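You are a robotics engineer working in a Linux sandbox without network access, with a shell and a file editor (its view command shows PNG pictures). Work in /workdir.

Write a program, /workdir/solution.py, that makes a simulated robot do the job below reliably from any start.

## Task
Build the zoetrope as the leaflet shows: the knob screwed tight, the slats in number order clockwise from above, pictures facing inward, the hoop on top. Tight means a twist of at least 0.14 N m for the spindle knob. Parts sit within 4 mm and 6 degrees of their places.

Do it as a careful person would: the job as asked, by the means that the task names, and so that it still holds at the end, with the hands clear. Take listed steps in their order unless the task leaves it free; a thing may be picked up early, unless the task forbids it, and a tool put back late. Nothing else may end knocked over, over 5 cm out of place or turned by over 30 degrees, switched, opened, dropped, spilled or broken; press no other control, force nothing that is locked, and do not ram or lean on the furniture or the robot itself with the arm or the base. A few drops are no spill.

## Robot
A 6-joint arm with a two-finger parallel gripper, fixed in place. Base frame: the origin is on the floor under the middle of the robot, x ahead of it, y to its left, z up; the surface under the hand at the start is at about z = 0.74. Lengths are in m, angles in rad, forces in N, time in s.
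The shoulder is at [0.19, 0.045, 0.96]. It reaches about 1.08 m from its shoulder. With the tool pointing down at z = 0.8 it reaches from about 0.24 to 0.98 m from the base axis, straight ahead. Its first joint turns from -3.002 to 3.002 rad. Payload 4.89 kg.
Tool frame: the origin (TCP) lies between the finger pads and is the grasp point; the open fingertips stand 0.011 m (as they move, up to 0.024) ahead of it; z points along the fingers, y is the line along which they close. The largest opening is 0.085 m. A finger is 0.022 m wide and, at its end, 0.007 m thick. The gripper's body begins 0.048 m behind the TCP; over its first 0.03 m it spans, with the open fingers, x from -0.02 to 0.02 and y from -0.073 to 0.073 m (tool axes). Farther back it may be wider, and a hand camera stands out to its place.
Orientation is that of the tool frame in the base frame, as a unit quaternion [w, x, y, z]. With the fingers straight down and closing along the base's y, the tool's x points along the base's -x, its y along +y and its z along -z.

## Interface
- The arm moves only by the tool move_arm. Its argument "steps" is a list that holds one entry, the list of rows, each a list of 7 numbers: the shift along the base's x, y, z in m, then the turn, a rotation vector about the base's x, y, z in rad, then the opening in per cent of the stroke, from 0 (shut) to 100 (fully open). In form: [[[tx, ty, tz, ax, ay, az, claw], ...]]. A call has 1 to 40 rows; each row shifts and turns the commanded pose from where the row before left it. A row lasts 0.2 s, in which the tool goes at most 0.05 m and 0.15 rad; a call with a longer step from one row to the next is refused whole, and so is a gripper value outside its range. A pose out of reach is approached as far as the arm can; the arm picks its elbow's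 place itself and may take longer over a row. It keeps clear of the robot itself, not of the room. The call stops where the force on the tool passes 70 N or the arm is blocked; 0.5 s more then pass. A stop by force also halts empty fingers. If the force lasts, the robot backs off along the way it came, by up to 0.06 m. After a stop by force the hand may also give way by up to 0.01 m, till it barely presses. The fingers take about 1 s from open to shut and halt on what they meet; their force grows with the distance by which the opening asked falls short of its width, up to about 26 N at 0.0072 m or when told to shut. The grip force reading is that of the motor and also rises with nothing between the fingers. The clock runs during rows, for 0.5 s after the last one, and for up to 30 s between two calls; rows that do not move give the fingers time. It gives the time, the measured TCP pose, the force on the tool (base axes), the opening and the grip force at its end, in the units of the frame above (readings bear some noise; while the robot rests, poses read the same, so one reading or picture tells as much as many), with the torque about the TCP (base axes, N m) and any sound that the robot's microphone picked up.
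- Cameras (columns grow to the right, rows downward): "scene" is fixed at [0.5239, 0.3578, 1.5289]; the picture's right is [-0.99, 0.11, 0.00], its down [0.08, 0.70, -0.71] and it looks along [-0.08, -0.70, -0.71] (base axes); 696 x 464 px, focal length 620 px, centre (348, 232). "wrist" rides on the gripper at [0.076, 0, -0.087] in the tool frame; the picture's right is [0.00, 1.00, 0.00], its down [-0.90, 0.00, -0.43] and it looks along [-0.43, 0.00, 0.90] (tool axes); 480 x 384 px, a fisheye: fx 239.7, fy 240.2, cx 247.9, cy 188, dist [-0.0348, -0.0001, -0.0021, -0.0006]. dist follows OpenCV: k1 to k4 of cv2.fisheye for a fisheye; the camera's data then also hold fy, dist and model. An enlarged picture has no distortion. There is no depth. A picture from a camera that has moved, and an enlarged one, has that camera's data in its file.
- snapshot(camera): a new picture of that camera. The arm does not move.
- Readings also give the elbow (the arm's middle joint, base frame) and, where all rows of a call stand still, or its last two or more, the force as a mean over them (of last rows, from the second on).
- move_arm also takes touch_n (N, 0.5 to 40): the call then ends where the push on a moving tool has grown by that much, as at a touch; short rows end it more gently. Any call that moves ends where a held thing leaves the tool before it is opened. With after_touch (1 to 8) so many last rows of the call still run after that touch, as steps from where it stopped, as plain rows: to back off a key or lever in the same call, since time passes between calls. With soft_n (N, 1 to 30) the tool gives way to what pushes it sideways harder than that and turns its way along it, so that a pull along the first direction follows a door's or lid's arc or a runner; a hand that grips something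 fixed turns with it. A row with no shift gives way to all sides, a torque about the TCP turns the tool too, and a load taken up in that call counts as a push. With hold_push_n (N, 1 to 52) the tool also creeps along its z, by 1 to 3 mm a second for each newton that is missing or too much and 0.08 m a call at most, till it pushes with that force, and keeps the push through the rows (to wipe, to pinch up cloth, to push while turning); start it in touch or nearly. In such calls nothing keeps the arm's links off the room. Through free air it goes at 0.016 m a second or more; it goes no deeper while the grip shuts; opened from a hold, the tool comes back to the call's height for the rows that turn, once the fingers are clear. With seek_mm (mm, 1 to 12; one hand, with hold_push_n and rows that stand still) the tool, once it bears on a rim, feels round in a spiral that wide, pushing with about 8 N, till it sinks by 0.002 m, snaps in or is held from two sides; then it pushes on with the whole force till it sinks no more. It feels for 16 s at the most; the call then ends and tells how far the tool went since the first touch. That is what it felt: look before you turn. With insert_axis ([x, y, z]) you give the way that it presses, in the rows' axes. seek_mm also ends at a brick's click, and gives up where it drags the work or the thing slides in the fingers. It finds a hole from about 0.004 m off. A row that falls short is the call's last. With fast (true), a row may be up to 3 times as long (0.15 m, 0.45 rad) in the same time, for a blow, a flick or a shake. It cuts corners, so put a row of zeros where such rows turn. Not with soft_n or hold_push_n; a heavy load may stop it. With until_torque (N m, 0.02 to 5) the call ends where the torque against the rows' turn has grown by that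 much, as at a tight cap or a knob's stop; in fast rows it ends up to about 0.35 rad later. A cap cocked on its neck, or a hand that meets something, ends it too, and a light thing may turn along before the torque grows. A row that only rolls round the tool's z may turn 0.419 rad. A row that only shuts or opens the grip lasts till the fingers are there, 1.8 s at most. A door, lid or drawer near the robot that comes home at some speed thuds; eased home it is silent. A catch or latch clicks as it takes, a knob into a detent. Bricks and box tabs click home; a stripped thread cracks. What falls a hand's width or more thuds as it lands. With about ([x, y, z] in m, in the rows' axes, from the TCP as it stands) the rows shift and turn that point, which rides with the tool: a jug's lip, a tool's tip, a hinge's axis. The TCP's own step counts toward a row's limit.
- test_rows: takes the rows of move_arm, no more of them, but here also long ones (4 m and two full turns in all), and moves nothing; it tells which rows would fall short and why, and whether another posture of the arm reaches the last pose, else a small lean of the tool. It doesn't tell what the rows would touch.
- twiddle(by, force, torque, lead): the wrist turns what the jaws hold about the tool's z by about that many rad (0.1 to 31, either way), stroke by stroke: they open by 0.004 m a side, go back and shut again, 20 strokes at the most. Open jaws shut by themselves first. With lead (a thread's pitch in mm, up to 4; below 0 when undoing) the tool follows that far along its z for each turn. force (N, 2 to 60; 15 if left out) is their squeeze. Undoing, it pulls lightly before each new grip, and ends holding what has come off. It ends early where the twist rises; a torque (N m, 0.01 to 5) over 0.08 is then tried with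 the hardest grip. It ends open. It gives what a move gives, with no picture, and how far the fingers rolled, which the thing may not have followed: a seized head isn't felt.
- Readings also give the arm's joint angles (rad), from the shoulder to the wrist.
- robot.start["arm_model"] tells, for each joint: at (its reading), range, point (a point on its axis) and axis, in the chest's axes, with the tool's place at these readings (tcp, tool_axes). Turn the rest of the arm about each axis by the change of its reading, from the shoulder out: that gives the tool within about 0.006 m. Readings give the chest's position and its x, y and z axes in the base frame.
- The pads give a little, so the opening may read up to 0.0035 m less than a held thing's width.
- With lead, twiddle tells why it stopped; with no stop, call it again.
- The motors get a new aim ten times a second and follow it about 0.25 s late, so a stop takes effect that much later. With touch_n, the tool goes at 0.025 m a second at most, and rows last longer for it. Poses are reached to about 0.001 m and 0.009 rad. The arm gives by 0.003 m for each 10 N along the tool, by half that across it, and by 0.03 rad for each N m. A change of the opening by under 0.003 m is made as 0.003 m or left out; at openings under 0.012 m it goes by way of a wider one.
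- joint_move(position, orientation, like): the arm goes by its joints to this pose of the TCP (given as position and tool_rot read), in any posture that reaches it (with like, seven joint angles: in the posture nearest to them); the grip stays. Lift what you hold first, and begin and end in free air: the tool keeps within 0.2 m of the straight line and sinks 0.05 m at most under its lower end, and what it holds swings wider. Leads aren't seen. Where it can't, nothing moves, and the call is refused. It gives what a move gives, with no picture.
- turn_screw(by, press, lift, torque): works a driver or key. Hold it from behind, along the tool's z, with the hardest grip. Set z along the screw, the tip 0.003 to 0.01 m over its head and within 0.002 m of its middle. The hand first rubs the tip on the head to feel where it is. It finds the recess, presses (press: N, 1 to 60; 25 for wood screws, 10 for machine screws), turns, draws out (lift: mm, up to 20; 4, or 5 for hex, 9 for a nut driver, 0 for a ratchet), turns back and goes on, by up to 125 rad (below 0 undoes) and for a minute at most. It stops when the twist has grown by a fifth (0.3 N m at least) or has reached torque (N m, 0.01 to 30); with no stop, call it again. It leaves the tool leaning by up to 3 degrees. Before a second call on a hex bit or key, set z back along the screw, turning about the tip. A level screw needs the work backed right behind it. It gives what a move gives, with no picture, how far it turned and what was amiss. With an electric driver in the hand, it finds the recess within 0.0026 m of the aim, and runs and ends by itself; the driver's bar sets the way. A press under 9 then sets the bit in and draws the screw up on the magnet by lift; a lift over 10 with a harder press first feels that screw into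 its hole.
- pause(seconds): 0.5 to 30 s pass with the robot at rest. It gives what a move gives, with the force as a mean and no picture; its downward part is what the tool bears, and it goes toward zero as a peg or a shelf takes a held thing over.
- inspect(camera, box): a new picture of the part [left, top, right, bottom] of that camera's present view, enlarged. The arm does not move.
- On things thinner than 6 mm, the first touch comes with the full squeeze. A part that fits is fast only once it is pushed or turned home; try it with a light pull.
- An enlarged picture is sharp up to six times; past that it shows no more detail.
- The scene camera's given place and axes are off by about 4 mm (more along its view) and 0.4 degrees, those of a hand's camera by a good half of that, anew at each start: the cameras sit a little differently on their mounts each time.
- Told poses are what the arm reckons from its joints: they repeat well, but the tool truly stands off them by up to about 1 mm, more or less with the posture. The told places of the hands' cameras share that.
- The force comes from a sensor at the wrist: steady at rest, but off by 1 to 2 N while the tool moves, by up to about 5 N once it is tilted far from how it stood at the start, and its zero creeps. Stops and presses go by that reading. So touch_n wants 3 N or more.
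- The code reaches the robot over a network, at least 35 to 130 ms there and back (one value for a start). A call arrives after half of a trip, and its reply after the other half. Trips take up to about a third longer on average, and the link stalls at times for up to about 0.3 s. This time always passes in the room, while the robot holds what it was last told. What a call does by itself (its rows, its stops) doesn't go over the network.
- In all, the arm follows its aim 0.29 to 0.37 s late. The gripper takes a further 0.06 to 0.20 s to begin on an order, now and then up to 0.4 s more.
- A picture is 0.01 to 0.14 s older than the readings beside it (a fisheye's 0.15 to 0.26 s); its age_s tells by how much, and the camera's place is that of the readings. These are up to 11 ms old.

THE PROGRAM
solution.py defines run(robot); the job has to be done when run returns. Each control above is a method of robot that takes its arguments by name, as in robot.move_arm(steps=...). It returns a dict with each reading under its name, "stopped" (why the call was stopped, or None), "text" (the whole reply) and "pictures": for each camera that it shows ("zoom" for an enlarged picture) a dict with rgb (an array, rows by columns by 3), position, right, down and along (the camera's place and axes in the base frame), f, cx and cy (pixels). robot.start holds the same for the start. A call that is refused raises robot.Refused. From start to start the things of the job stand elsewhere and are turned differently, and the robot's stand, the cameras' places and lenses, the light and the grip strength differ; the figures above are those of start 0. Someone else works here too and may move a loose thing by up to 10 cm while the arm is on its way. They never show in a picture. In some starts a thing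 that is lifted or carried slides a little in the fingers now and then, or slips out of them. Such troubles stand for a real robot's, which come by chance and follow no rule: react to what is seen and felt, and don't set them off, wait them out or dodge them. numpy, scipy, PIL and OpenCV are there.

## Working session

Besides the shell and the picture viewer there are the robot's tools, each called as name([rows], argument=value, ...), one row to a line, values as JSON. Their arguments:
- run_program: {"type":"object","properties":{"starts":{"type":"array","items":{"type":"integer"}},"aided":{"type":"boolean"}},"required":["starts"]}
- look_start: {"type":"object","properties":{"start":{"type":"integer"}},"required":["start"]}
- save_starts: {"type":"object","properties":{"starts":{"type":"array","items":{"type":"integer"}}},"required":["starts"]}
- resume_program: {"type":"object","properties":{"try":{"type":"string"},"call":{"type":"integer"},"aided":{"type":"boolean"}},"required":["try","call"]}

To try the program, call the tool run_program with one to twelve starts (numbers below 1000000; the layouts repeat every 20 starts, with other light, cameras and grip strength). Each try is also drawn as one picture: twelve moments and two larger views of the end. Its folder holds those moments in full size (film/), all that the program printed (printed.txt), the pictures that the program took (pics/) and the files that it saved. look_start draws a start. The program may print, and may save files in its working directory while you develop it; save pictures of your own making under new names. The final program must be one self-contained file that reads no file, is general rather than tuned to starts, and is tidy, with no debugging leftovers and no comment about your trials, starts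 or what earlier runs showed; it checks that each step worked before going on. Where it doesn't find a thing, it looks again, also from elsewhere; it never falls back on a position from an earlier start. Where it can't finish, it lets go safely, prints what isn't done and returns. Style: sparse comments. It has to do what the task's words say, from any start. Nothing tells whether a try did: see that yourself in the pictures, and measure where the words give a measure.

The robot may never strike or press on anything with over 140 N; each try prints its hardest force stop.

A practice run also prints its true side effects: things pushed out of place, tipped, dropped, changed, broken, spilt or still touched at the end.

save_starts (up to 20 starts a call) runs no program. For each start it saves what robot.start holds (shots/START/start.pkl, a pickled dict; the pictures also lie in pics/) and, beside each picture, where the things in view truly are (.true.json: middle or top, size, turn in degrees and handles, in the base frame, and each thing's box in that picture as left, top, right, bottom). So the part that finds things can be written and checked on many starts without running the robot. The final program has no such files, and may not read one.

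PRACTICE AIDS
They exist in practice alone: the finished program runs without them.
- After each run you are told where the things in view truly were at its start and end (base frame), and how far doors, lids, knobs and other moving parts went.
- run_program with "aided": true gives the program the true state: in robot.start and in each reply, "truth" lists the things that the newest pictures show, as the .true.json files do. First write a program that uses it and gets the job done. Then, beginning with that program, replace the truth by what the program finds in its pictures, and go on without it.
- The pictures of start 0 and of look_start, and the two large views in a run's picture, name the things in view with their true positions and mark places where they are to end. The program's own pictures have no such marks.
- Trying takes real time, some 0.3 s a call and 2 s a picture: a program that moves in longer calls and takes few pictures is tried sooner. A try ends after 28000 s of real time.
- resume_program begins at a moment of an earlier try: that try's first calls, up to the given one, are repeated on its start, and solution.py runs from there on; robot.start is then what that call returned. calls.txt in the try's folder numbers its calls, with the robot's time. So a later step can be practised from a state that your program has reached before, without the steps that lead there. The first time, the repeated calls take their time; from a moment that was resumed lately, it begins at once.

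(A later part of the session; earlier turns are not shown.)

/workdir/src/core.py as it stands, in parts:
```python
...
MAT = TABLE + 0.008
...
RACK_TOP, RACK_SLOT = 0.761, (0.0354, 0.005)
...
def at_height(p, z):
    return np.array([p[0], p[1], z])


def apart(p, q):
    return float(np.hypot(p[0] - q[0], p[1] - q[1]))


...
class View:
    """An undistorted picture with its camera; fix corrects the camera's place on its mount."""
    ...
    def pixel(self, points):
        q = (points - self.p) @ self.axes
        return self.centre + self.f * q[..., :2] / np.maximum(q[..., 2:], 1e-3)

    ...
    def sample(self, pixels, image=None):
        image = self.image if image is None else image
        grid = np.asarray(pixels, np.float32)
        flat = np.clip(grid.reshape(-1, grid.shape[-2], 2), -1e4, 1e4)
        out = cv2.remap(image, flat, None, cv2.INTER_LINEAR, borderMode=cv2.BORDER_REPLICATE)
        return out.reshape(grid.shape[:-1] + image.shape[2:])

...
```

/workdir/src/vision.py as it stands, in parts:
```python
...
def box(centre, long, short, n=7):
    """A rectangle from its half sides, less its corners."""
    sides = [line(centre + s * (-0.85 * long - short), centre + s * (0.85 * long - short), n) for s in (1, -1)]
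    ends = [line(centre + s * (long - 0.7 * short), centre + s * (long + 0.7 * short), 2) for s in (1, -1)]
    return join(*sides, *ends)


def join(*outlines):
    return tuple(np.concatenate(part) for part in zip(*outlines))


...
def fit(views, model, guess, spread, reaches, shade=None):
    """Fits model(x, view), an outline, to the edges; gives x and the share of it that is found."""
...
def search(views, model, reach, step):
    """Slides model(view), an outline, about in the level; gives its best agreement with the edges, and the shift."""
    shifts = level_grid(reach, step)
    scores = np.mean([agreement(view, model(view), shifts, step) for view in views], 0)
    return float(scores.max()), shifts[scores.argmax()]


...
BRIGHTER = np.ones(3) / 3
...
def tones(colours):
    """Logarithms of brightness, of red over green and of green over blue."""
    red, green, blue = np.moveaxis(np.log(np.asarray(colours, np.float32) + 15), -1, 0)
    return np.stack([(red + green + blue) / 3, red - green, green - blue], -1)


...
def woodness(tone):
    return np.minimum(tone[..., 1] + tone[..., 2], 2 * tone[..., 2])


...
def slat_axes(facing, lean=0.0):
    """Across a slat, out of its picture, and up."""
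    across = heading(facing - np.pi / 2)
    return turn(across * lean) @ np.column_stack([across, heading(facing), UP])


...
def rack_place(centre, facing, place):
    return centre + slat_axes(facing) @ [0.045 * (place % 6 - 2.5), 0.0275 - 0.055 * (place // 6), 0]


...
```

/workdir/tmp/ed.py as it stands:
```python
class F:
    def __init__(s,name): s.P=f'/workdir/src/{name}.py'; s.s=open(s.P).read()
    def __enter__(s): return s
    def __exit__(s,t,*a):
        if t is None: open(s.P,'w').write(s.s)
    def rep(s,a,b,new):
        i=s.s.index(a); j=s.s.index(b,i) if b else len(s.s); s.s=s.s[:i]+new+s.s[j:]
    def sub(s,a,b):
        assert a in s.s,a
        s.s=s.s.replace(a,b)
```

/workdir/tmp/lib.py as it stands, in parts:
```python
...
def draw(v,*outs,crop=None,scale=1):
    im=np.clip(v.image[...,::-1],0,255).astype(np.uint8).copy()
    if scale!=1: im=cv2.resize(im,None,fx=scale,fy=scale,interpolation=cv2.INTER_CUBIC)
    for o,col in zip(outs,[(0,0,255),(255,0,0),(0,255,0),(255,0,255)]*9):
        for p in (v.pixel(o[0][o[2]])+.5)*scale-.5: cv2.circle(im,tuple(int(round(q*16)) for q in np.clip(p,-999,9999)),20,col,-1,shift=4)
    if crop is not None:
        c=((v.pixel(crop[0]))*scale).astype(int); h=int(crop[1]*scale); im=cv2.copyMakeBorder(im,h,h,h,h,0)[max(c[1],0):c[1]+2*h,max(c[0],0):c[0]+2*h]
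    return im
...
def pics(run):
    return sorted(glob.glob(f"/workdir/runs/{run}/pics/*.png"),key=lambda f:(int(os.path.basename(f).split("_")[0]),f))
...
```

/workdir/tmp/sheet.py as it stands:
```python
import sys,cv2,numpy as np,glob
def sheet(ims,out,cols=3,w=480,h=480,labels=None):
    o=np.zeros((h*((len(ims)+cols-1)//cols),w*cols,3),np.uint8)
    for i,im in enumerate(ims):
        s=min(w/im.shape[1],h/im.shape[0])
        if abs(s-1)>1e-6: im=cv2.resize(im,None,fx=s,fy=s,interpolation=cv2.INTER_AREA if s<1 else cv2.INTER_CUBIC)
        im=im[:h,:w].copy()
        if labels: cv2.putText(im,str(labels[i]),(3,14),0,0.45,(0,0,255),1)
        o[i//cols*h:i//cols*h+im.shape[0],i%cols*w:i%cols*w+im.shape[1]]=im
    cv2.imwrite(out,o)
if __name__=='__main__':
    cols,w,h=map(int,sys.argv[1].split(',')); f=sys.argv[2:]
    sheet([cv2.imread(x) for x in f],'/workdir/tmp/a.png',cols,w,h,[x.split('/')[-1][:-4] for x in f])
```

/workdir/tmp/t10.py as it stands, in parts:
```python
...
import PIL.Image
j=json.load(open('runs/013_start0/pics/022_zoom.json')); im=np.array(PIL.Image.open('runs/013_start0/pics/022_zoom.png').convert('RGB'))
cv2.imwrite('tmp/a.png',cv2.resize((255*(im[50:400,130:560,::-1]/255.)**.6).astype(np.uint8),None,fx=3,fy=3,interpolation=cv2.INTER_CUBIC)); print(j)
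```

View /workdir/runs/059_start93/film.png

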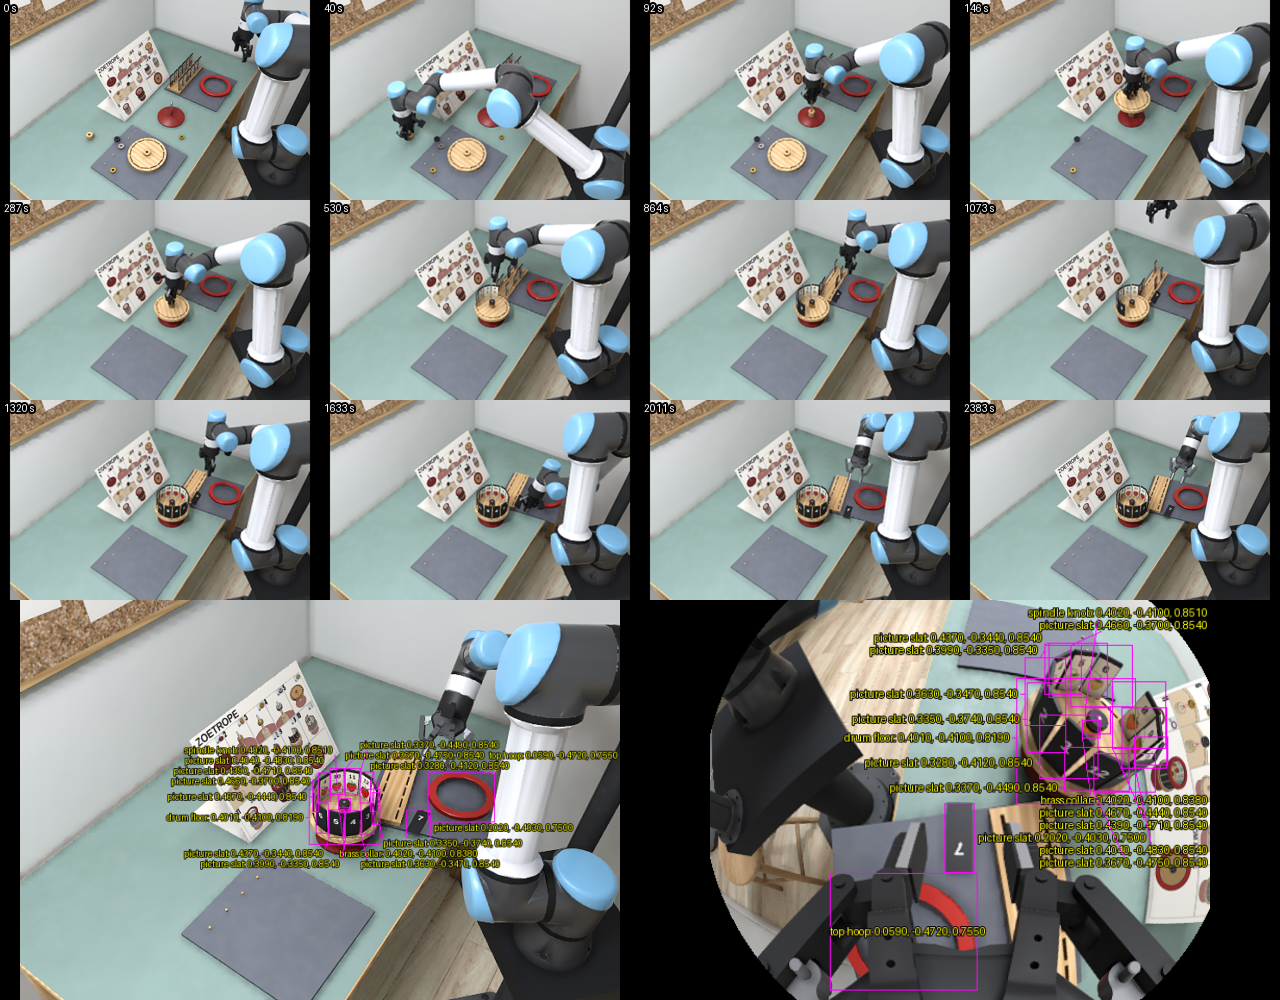

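```bash
cd /workdir; R=runs/059_start93; ls $R/pics | grep png | sed 's/_zoom.png//' | sort -n | tr '\n' ' ' | cut -c1-1800; echo; awk '$1>300 && $1<760' $R/calls.txt | awk '{printf "%s:%s ", $1, substr($4,1,1)}' | cut -c1-3500
```

```text
000_scene.png 000_wrist.png 001_scene.png 004 008 011 015 018 021 023 025 028 032 035 038 051 064 067 070 083 093 097 099 112 122 125 135 149 153 155 167 179 183 185 197 215 218 221 224 227 240 246 252 260 263 266 269 282 292 295 308 318 322 334 342 345 361 364 367 371 495 497 507 525 533 536 549 557 560 563 589 592 595 621 625 628 631 635 638 641 645 648 662 665 677 680 751 754 766 769 772 775 909 912 915 1076 1079 1090 1093 1096 1099 1258 1261 1273 1276 1279 1282 1438 1441 1445 1471 1474 1477 1503 1506 1509 1535 1538 1541 1544 1556 1564 1567 1579 1586 1589 1601 1609 1612 1624 1635 1638 1650 1657 1660 1664 1735 1738 1749 1752 1755 1759 1832 1835 1846 1849 1852 1855 1939 1942 1945 2022 2025 2037 2040 2043 2046 2127 2130 2141 2144 2148 2151 2238 2241 2244 2321 2324 2336 2339 2342 2345 2430 2433 2444 2447 2450 2453 2535 2538 2541 2618 2621 2632 2635 2638 2641 2727 2730 2741 2744 2747 2750 2840 2843 2847 2850 2929 2932 2942 2945 3027 3029 3031 3033 3043 3046 3049 3052 3055 3152 3154 3156 3158 3167 3170 3173 3176 3179 3277 3279 3281 3283 3292 3295 3298 3301 3304 3307 3390 3392 3394 3396 3406 3409 3412 3415 3418 3421 3510 3512 3514 3516 3525 3528 3531 3534 3537 3628 3630 3632 3634 

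301:m 302:m 303:i 304:t 305:m 306:i 307:t 308:t 309:m 310:t 311:m 312:m 313:m 314:m 315:m 316:m 317:m 318:t 319:m 320:t 321:m 322:i 323:t 324:m 325:i 326:t 327:m 328:i 329:t 330:m 331:i 332:t 333:t 334:t 335:t 336:t 337:t 338:t 339:t 340:t 341:t 342:t 343:t 344:t 345:t 346:t 347:t 348:t 349:t 350:t 351:t 352:t 353:t 354:t 355:t 356:t 357:t 358:t 359:t 360:t 361:t 362:t 363:t 364:t 365:t 366:t 367:t 368:t 369:t 370:t 371:t 372:t 373:t 374:t 375:t 376:t 377:t 378:t 379:t 380:t 381:t 382:t 383:t 384:t 385:t 386:t 387:t 388:t 389:t 390:t 391:t 392:t 393:t 394:t 395:t 396:t 397:t 398:t 399:t 400:t 401:t 402:t 403:t 404:t 405:t 406:t 407:t 408:t 409:t 410:t 411:t 412:t 413:t 414:t 415:t 416:t 417:t 418:t 419:t 420:t 421:t 422:t 423:t 424:t 425:t 426:t 427:t 428:t 429:t 430:t 431:t 432:t 433:t 434:t 435:t 436:m 437:m 438:m 439:m 440:t 441:m 442:t 443:t 444:t 445:t 446:t 447:t 448:t 449:t 450:t 451:t 452:m 453:m 454:i 455:m 456:i 457:m 458:m 459:m 460:m 461:m 462:m 463:m 464:m 465:m 466:i 467:m 468:m 469:m 470:m 471:m 472:t 473:t 474:m 475:t 476:m 477:m 478:m 479:m 480:m 481:m 482:m 483:i 484:m 485:m 486:m 487:m 488:m 489:m 490:m 491:i 492:t 493:m 494:i 495:t 496:t 497:m 498:t 499:m 500:m 501:m 502:m 503:m 504:m 505:m 506:i 507:m 508:m 509:m 510:m 511:m 512:m 513:m 514:i 515:t 516:m 517:i 518:t 519:m 520:i 521:t 522:t 523:t 524:t 525:t 526:t 527:t 528:t 529:t 530:t 531:t 532:t 533:t 534:t 535:t 536:t 537:t 538:t 539:t 540:t 541:t 542:t 543:m 544:t 545:m 546:i 547:t 548:m 549:i 550:t 551:m 552:i 553:t 554:t 555:t 556:t 557:t 558:t 559:t 560:t 561:t 562:t 563:t 564:t 565:t 566:t 567:t 568:t 569:t 570:t 571:t 572:t 573:t 574:t 575:m 576:t 577:m 578:i 579:t 580:m 581:i 582:t 583:m 584:i 585:t 586:m 587:i 588:t 589:t 590:m 591:i 592:t 593:m 594:i 595:t 596:m 597:i 598:t 599:t 600:m 601:i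 602:t 603:m 604:i 605:t 606:t 607:t 608:m 609:m 610:m 611:m 612:t 613:m 614:t 615:t 616:m 617:i 618:t 619:m 620:i 621:t 622:t 623:t 624:m 625:m 626:m 627:m 628:m 629:t 630:m 631:i 632:t 633:m 634:i 635:t 636:t 637:t 638:t 639:t 640:t 641:t 642:t 643:t 644:t 645:t 646:t 647:t 648:t 649:t 650:t 651:t 652:t 653:t 654:t 655:t 656:t 657:t 658:t 659:t 660:t 661:t 662:t 663:t 664:t 665:t 666:t 667:t 668:t 669:t 670:t 671:t 672:t 673:t 674:t 675:t 676:t 677:t 678:t 679:t 680:t 681:t 682:t 683:t 684:t 685:t 686:t 687:t 688:t 689:t 690:t 691:t 692:t 693:t 694:t 695:t 696:t 697:m 698:m 699:m 700:m 701:t 702:m 703:t 704:m 705:i 706:t 707:m 708:i 709:t 710:t 711:t 712:m 713:m 714:m 715:m 716:m 717:t 718:m 719:i 720:t 721:m 722:i 723:t 724:m 725:i 726:t 727:m 728:i 729:t 730:t 731:t 732:t 733:t 734:t 735:t 736:t 737:t 738:t 739:t 740:t 741:t 742:t 743:t 744:t 745:t 746:t 747:t 748:t 749:t 750:t 751:t 752:t 753:t 754:t 755:t 756:t 757:t 758:t 759:t 
```

```bash
cd /workdir; P=runs/059_start93/pics; python3 tmp/sheet.py 6,300,300 $(for n in 218 342 345 361 364 367 371 495 497 507 525 533 536 549 557 560 563 589 592 595 621 625 628 631 635 638 641 645 648 662; do echo $P/${n}_zoom.png; done)
```

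```text
(no output)
```

View /workdir/tmp/a.png

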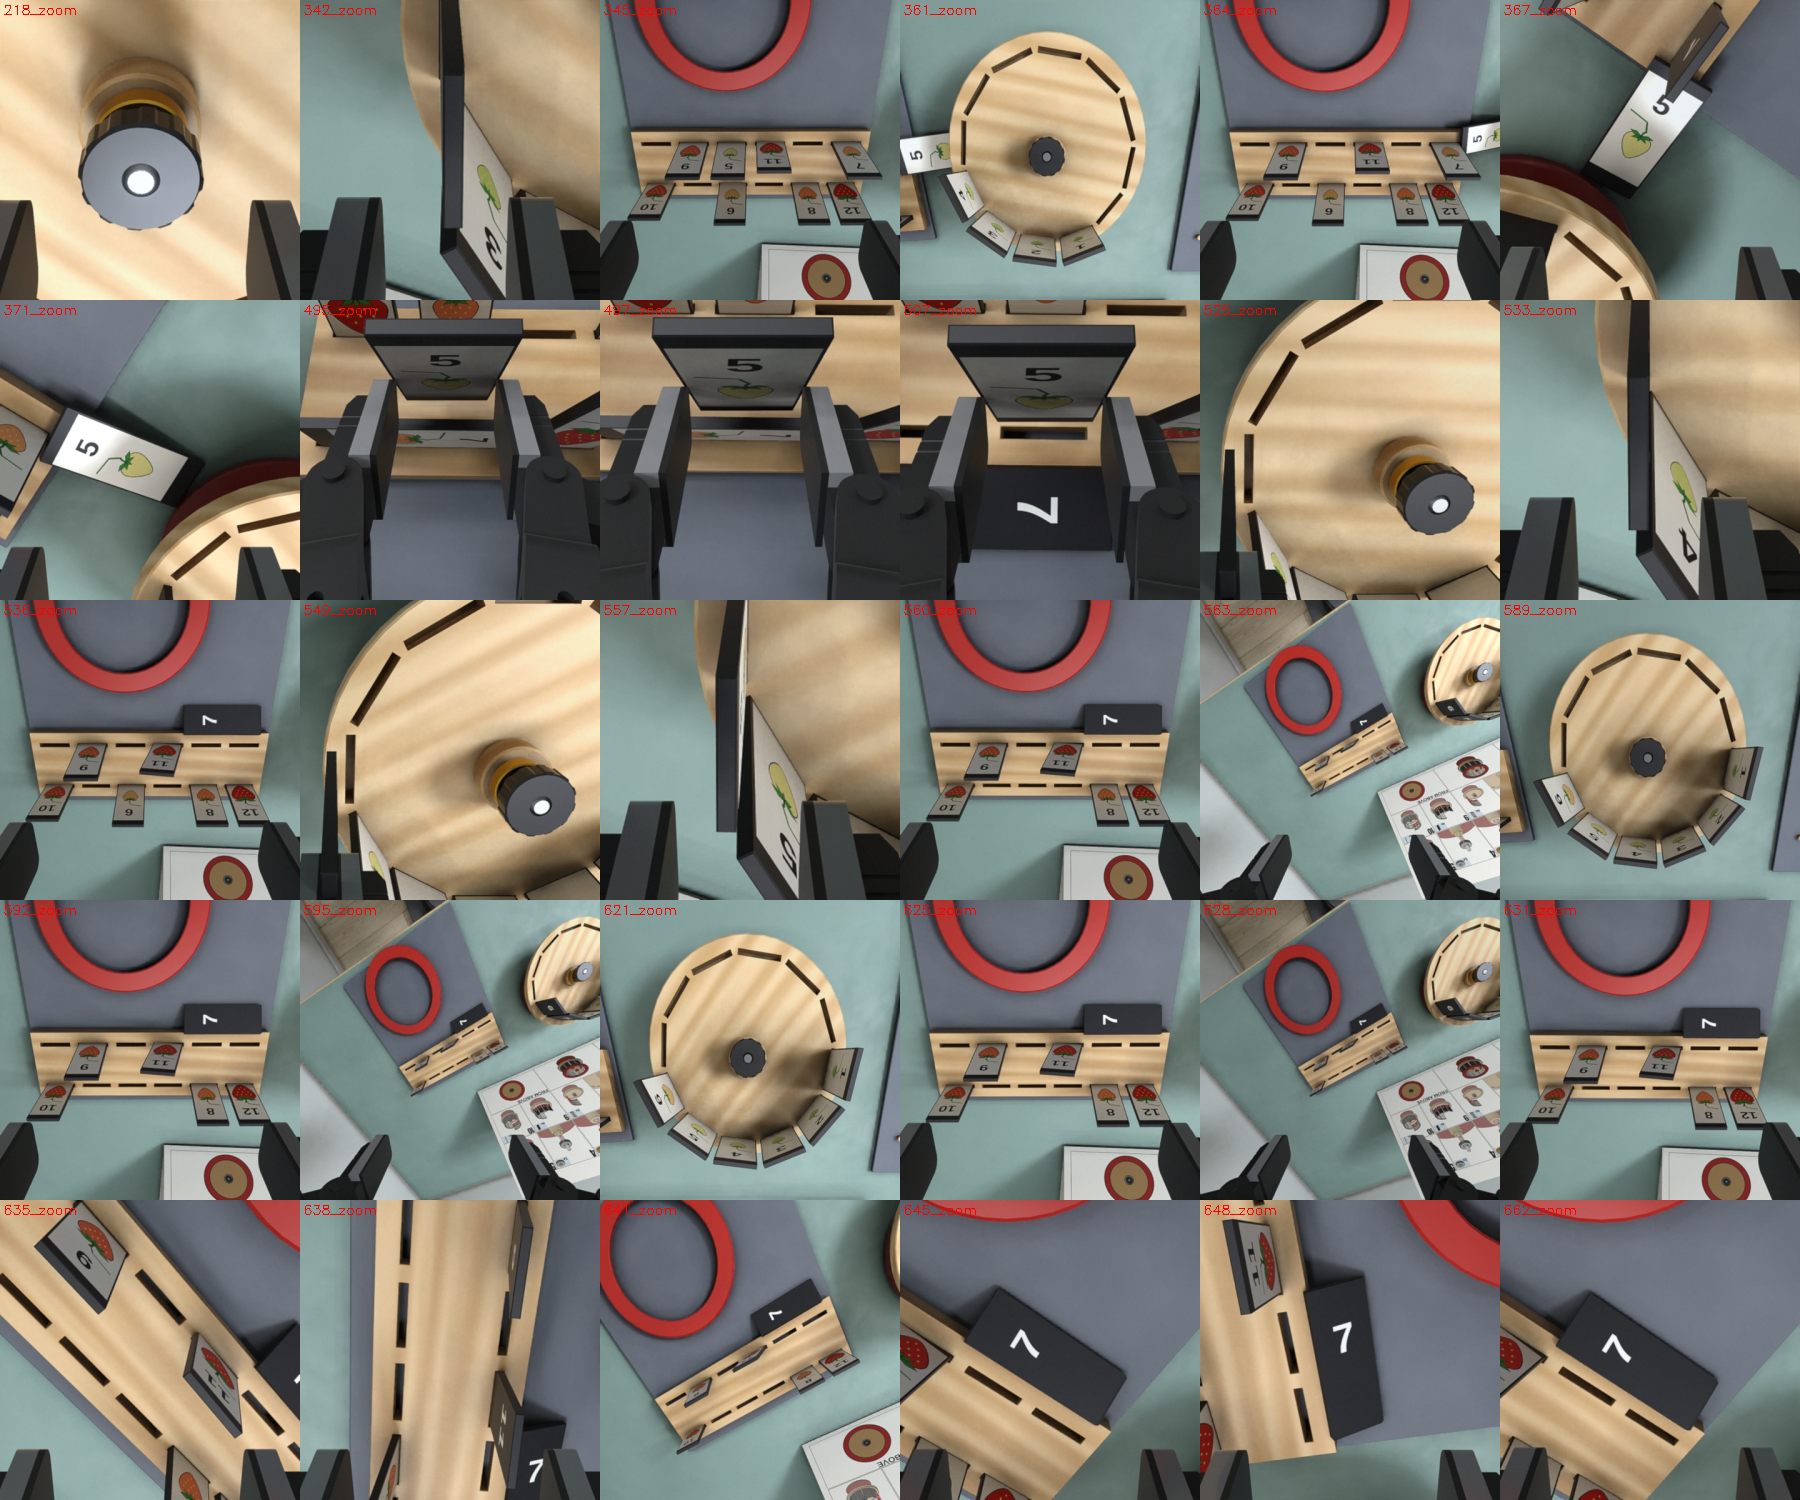

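```bash
cd /workdir; P=runs/059_start93/pics; python3 tmp/sheet.py 6,300,300 $(for n in 665 677 680 751 754 766 769 775 909 912 1076 1079 1090 1099 1258 1273 1282 1438 1735 1749 1832 2022 2127 2321 2430 2618 2727 2840 2843 2929 2932 2942 2945 3027 3029 3031; do echo $P/${n}_zoom.png; done); sed -n 765,775p src/job.py >/dev/null; grep -n "def drags" -A17 src/job.py
```

```text
761:    def drags(self, foot, axes):
762-        """Poses that press the shut fingers' lowest edge on a slat, with the way to draw it; a little chance makes tries differ."""
763-        ways, floor = 0.06 * heading(np.arange(24) * np.pi / 12), slat_box(foot, axes)[0][2] - depth_of(axes)
764-        for across, along in product((-0.008, 0.008), (0.015, 0.045, 0.075)):
765-            spot = foot + axes @ [across, 0, along] + SLAT[1] / 2 * UP
766-            room = np.mean([self.room(spot + share * ways, floor) for share in (0.6, 1, 1.3)], 0)
767-            best = np.argsort(-room)[:5]
768-            for yaw, back in product(np.arange(8) * np.pi / 4, [UP] + tilts(0.3, 8) + tilts(0.6, 12)):
769-                R = turn(swing(UP, back)) @ down(yaw)
770-                p = spot - R @ [*np.clip(-10 * R[2, :2], -1, 1) * [0.011, 0.007], fingertip(0)]
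771-                clashes = (self.depths(p + np.vstack([[0, 0, 0], ways[best]])[:, None] + SHUT_HAND @ R.T) ** 2).sum(-1)
772-                cost, i, clash = min((5 * clash - 30 * room[i] + self.arm.strain(p + ways[i], R), i, clash)
773-                                     for i, clash in zip(best, clashes[0] + clashes[1:]))
774-                yield cost - back[2] + self.dice.uniform(0, 0.3), p, R, ways[i], clash
775-
776-    def drag_out(self, foot, axes):
777-        """Draws a slat into the open; gives about where it then is."""
778-        arm = self.arm
```

View /workdir/tmp/a.png

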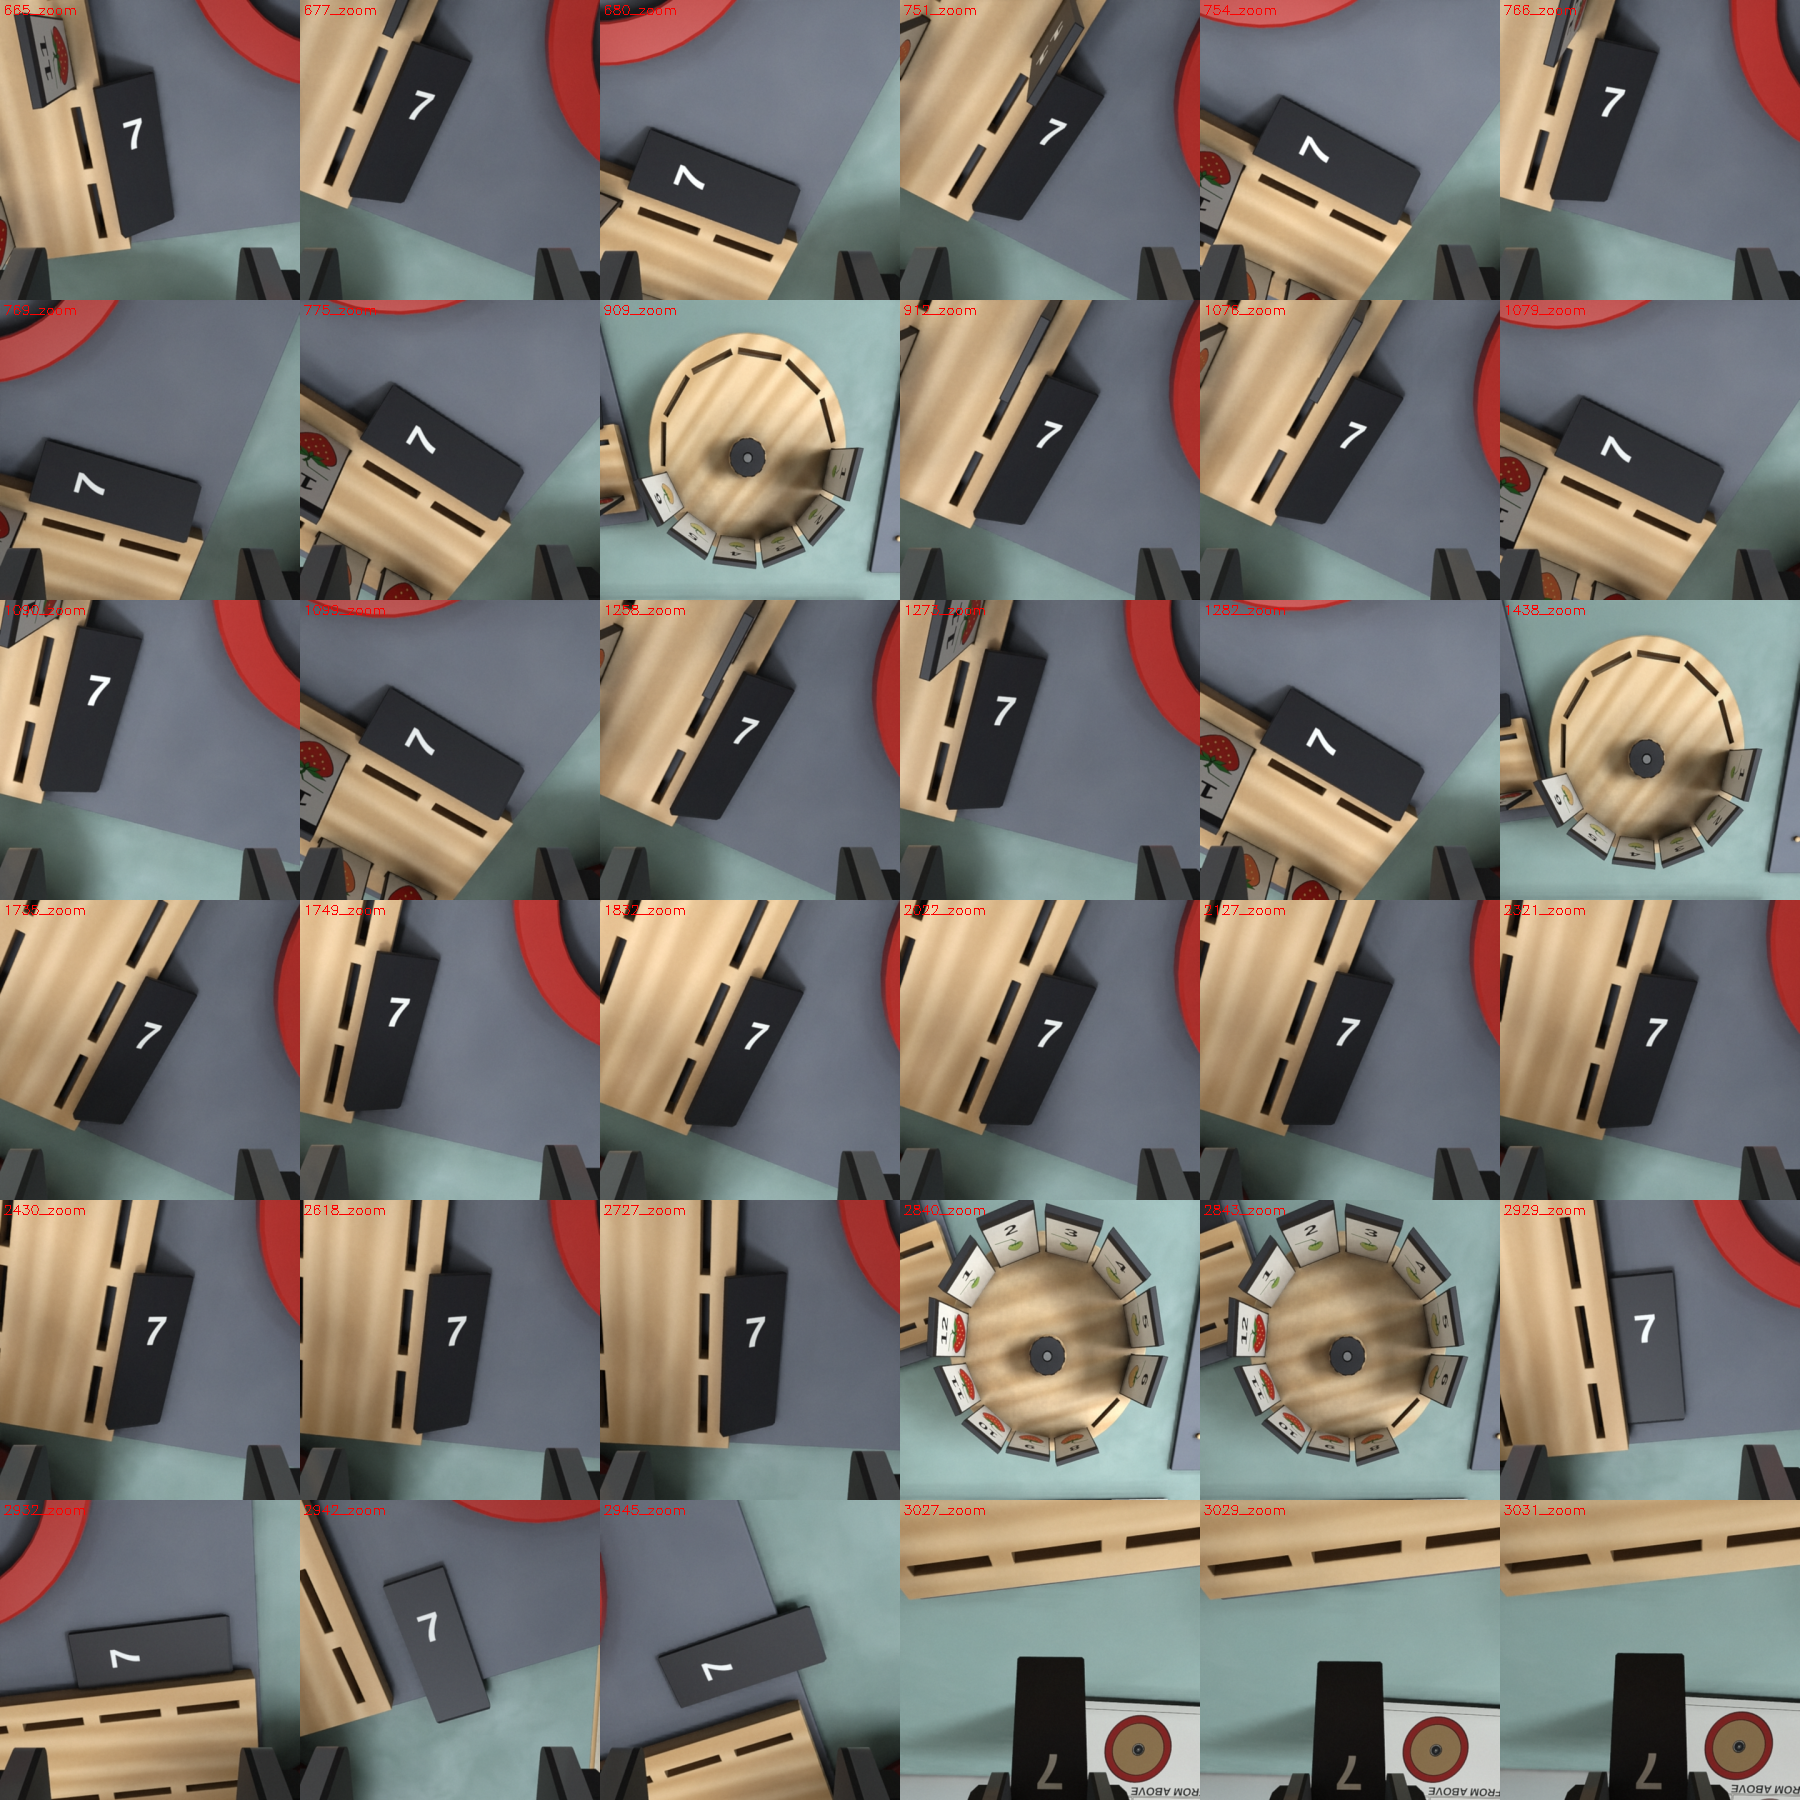

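```bash
cd /workdir/tmp; cp -r ../src src_bak11; cat > t8.py <<'E'
from lib import *
note=lambda *a:None
def load(n,run='059_start93'):
    f=f'../runs/{run}/pics/{n}_zoom'; j=json.load(open(f+'.json')); j['rgb']=np.array(PIL.Image.open(f+'.png').convert('RGB')); return View(j)
v=load(641); c=np.array([.2365,-.686,RACK_TOP]); fa=np.radians(136)
def slots(x): 
    long, short = (slat_axes(x[3])[:, :2] * RACK_SLOT / 2).T
    return join(*[box(rack_place(x[:3], x[3], place), long, short) for place in (0,1,2,3,4,5)])
best=max(((*search([v],lambda _:slots([*c,fa+d]),.02,.002),fa+d) for d in np.arange(-5,6)*.02),key=lambda t:t[0]); print(best)
x,s=fit([v],lambda x,_:slots(x),[*(c+best[1]),best[2]],[.003,.003,.001,.02],(4,3,2),BRIGHTER); print(x,s)
g=np.arange(-200,201)*.0008; P=x[:3]+np.stack([*np.meshgrid(g,g),np.zeros((401,401))],-1)@slat_axes(x[3]).T
im=v.sample(v.pixel(P)); cv2.imwrite('a.png',cv2.resize(im[100:300,:,::-1],None,fx=4,fy=4))
w=woodness(tones(im)); print(np.round(im[200,20:45,0])); print(np.round(im[200,356:381,0])); print(np.round(im[135:160,200,0])); print(np.round(im[241:266,200,0]))
E
python3 t8.py; cd ..; ls runs/059_start93/pics | grep png | sed 's/_zoom.png//' | sort -n | awk '$1>1430 && $1<1700' | tr '\n' ' '
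```

```text
(0.43035493702218486, array([0.02 , 0.002, 0.   ]), np.float64(2.4136477827122884))
[ 0.2624 -0.6786  0.7609  2.411 ] 0.75
[124. 123. 123. 123. 123. 123. 123. 122. 120. 118. 116. 114. 112. 111. 111. 110. 109. 108. 108. 108. 108. 108. 108. 109. 109.]
[82. 82. 82. 83. 82. 83. 81. 82. 81. 83. 83. 83. 83. 84. 85. 84. 85. 83. 84. 82. 83. 83. 84. 84. 83.]
[146. 146. 146. 147. 147. 147. 147. 147. 148. 149. 149. 149. 149. 149. 149. 149. 149. 149. 148. 148. 148. 149. 149. 150. 150.]
[231. 233. 233. 231. 229. 225. 222. 219. 217. 214. 212. 211. 210. 211. 213. 216. 219. 223. 226. 229. 229. 226. 223. 220. 217.]
1438 1441 1445 1471 1474 1477 1503 1506 1509 1535 1538 1541 1544 1556 1564 1567 1579 1586 1589 1601 1609 1612 1624 1635 1638 1650 1657 1660 1664 [ WARN:0@0.659] global loadsave.cpp:1063 imwrite_ Unsupported depth image for selected encoder is fallbacked to CV_8U.
```

View /workdir/tmp/a.png

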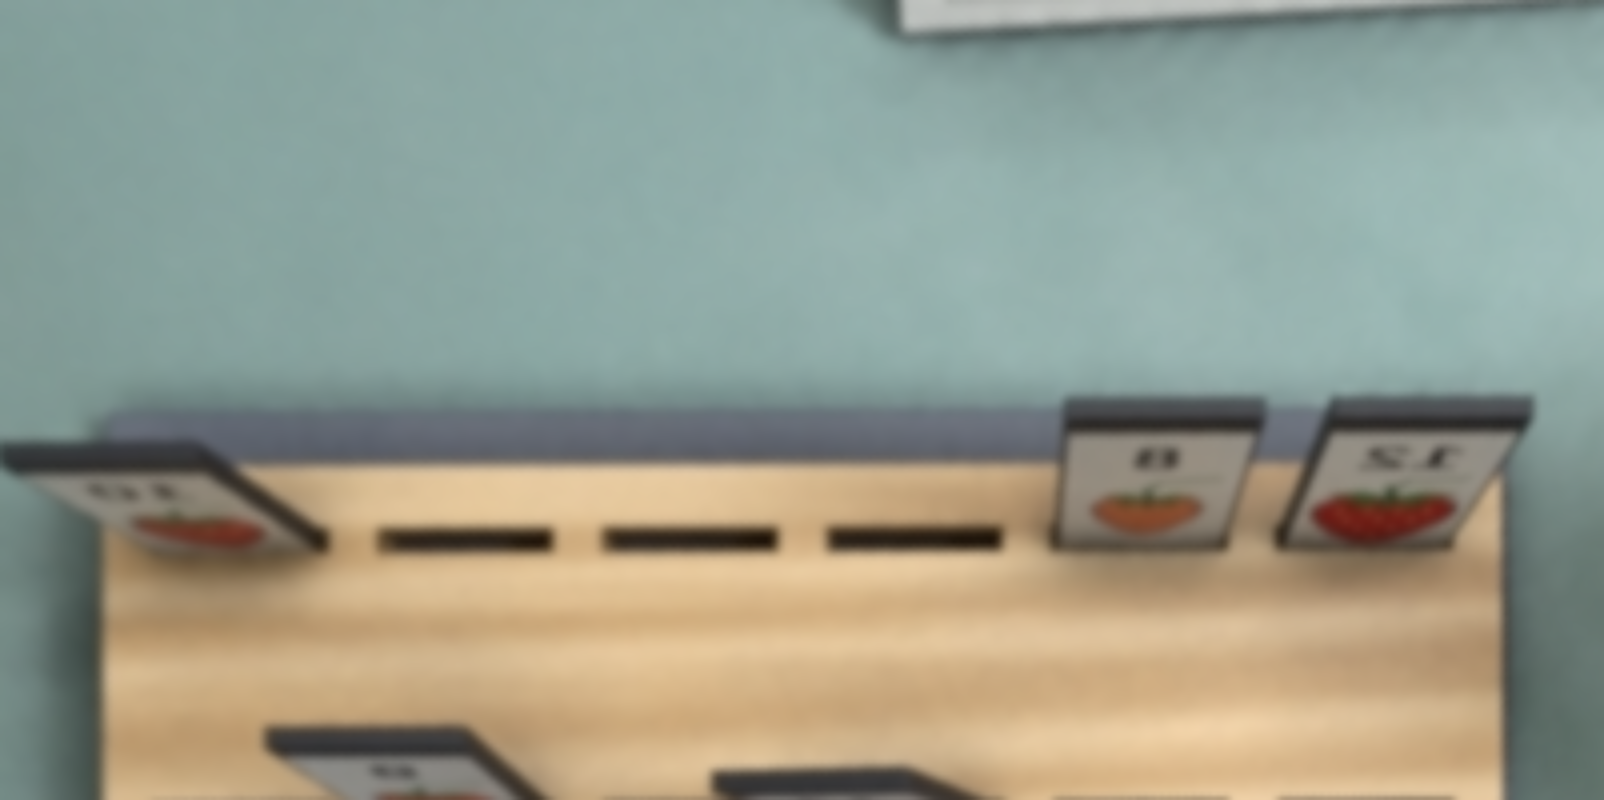

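```bash
cd /workdir/tmp; cat > e.py <<'E'
from ed import F
with F('core') as f:
    f.sub('RACK_TOP, RACK_SLOT = 0.761, (0.0354, 0.005)','RACK_TOP, RACK_SIZE, RACK_SLOT = 0.761, (0.28, 0.086), (0.0354, 0.005)')
with F('vision') as f:
    f.sub('''def fit_free_places(view, centre, facing, places, boxes):
    """The middle of the rack's top and its facing, from the slots that the boxes do not hide, and the share found."""
    def slots(x):
        long, short = (slat_axes(x[3])[:, :2] * RACK_SLOT / 2).T
        return join(*[box(rack_place(x[:3], x[3], place), long, short) for place in places])

    guess = np.array([*centre[:2], RACK_TOP, facing])
''','''def rack_slots(places, x):
    """These slots of the rack; x holds the middle of its top and its facing."""
    long, short = (slat_axes(x[3])[:, :2] * RACK_SLOT / 2).T
    return join(*[box(rack_place(x[:3], x[3], place), long, short) for place in places])


def find_rack(view, centre, facing):
    """The rack's middle and facing within a hand's width of these, by its rim and slots, and the share found."""
    def top(x):
        long, short = (slat_axes(x[3])[:, :2] * RACK_SIZE / 2).T
        return join(rack_slots(range(12), x), box(x[:3], long, short, 30), box(x[:3], short, -long, 20))

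    guesses = [np.array([*centre[:2], RACK_TOP, facing + d]) for d in np.arange(-12, 13) * 0.03]
    tried = sorted(((*search([view], lambda _: top(x), 0.11, 0.004), x) for x in guesses), key=lambda t: -t[0])
    x, share = max((fit([view], lambda x, _: top(x), x + [*shift, 0], [0.003, 0.003, 0.0005, 0.02], (4, 3, 2, 2))
                    for _, shift, x in tried[:4]), key=lambda f: f[1])
    return at_height(x, MAT), x[3], share


def fit_free_places(view, centre, facing, places, boxes):
    """The middle of the rack's top and its facing, from the slots that the boxes do not hide, and the share found."""
    slots, guess = partial(rack_slots, places), np.array([*centre[:2], RACK_TOP, facing])
''')
E
python3 e.py; cat > t8.py <<'E'
from lib import *
note=lambda *a:None
def load(run,n):
    f=f'../runs/{run}/pics/{n}_zoom'; j=json.load(open(f+'.json')); j['rgb']=np.array(PIL.Image.open(f+'.png').convert('RGB')); return View(j)
rng=np.random.default_rng(0); ims=[]
def high(run,c):
    out=[]
    for f in pics(run):
        if 'zoom' in f:
            j=json.load(open(f[:-4]+'.json'))
            if j['position'][2]>1.2 and apart(j['position'],c)<.2: out.append(os.path.basename(f).split('_')[0])
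    return out
cases=[]
for run,c,fa,m in (('059_start93',(.24,-.68),136,5),('058_start129',(.0975,-.7594),138.6,3),('059_start87',(.174,-.758),133,1),('059_start88',(.164,-.69),133,1),('054_start82',(.2,-.73),135,2)):
    h=high(run,c); cases+=[(run,n,c,fa) for n in (h[::max(1,len(h)//m)])[:m]]
for run,n,c,fa in cases:
    v=load(run,n); t=time.time(); r=find_rack(v,np.array([*c,MAT])+[*rng.uniform(-.05,.05,2),0],np.radians(fa)+rng.uniform(-.15,.15))
    print(run,n,r[0][:2],round(np.degrees(r[1]),1),round(r[2],2),round(time.time()-t,1))
    ims.append(draw(v,rack_slots(range(12),np.array([*r[0][:2],RACK_TOP,r[1]]))))
ims=[cv2.resize(i,(420,420)) for i in ims]; ims+=[ims[0]*0]*(-len(ims)%4)
cv2.imwrite('a.png',np.vstack([np.hstack(ims[i:i+4]) for i in range(0,len(ims),4)]))
E
python3 t8.py
```

```text
059_start93 221 [ 0.2471 -0.6827] 135.3 0.7 2.8
059_start93 563 [ 0.2217 -0.6421] 138.0 0.81 2.7
059_start93 628 [ 0.2218 -0.6419] 138.0 0.82 2.7
059_start93 1445 [ 0.2282 -0.6076] 141.9 0.81 2.7
059_start93 1509 [ 0.2283 -0.6072] 141.9 0.82 2.8
058_start129 322 [ 0.0966 -0.7602] 138.3 0.78 2.8
059_start88 217 [ 0.1793 -0.6901] 133.2 0.73 2.7
054_start82 554 [ 0.2071 -0.7272] 132.7 0.94 2.8
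054_start82 902 [ 0.2073 -0.7268] 132.7 0.86 2.8
```

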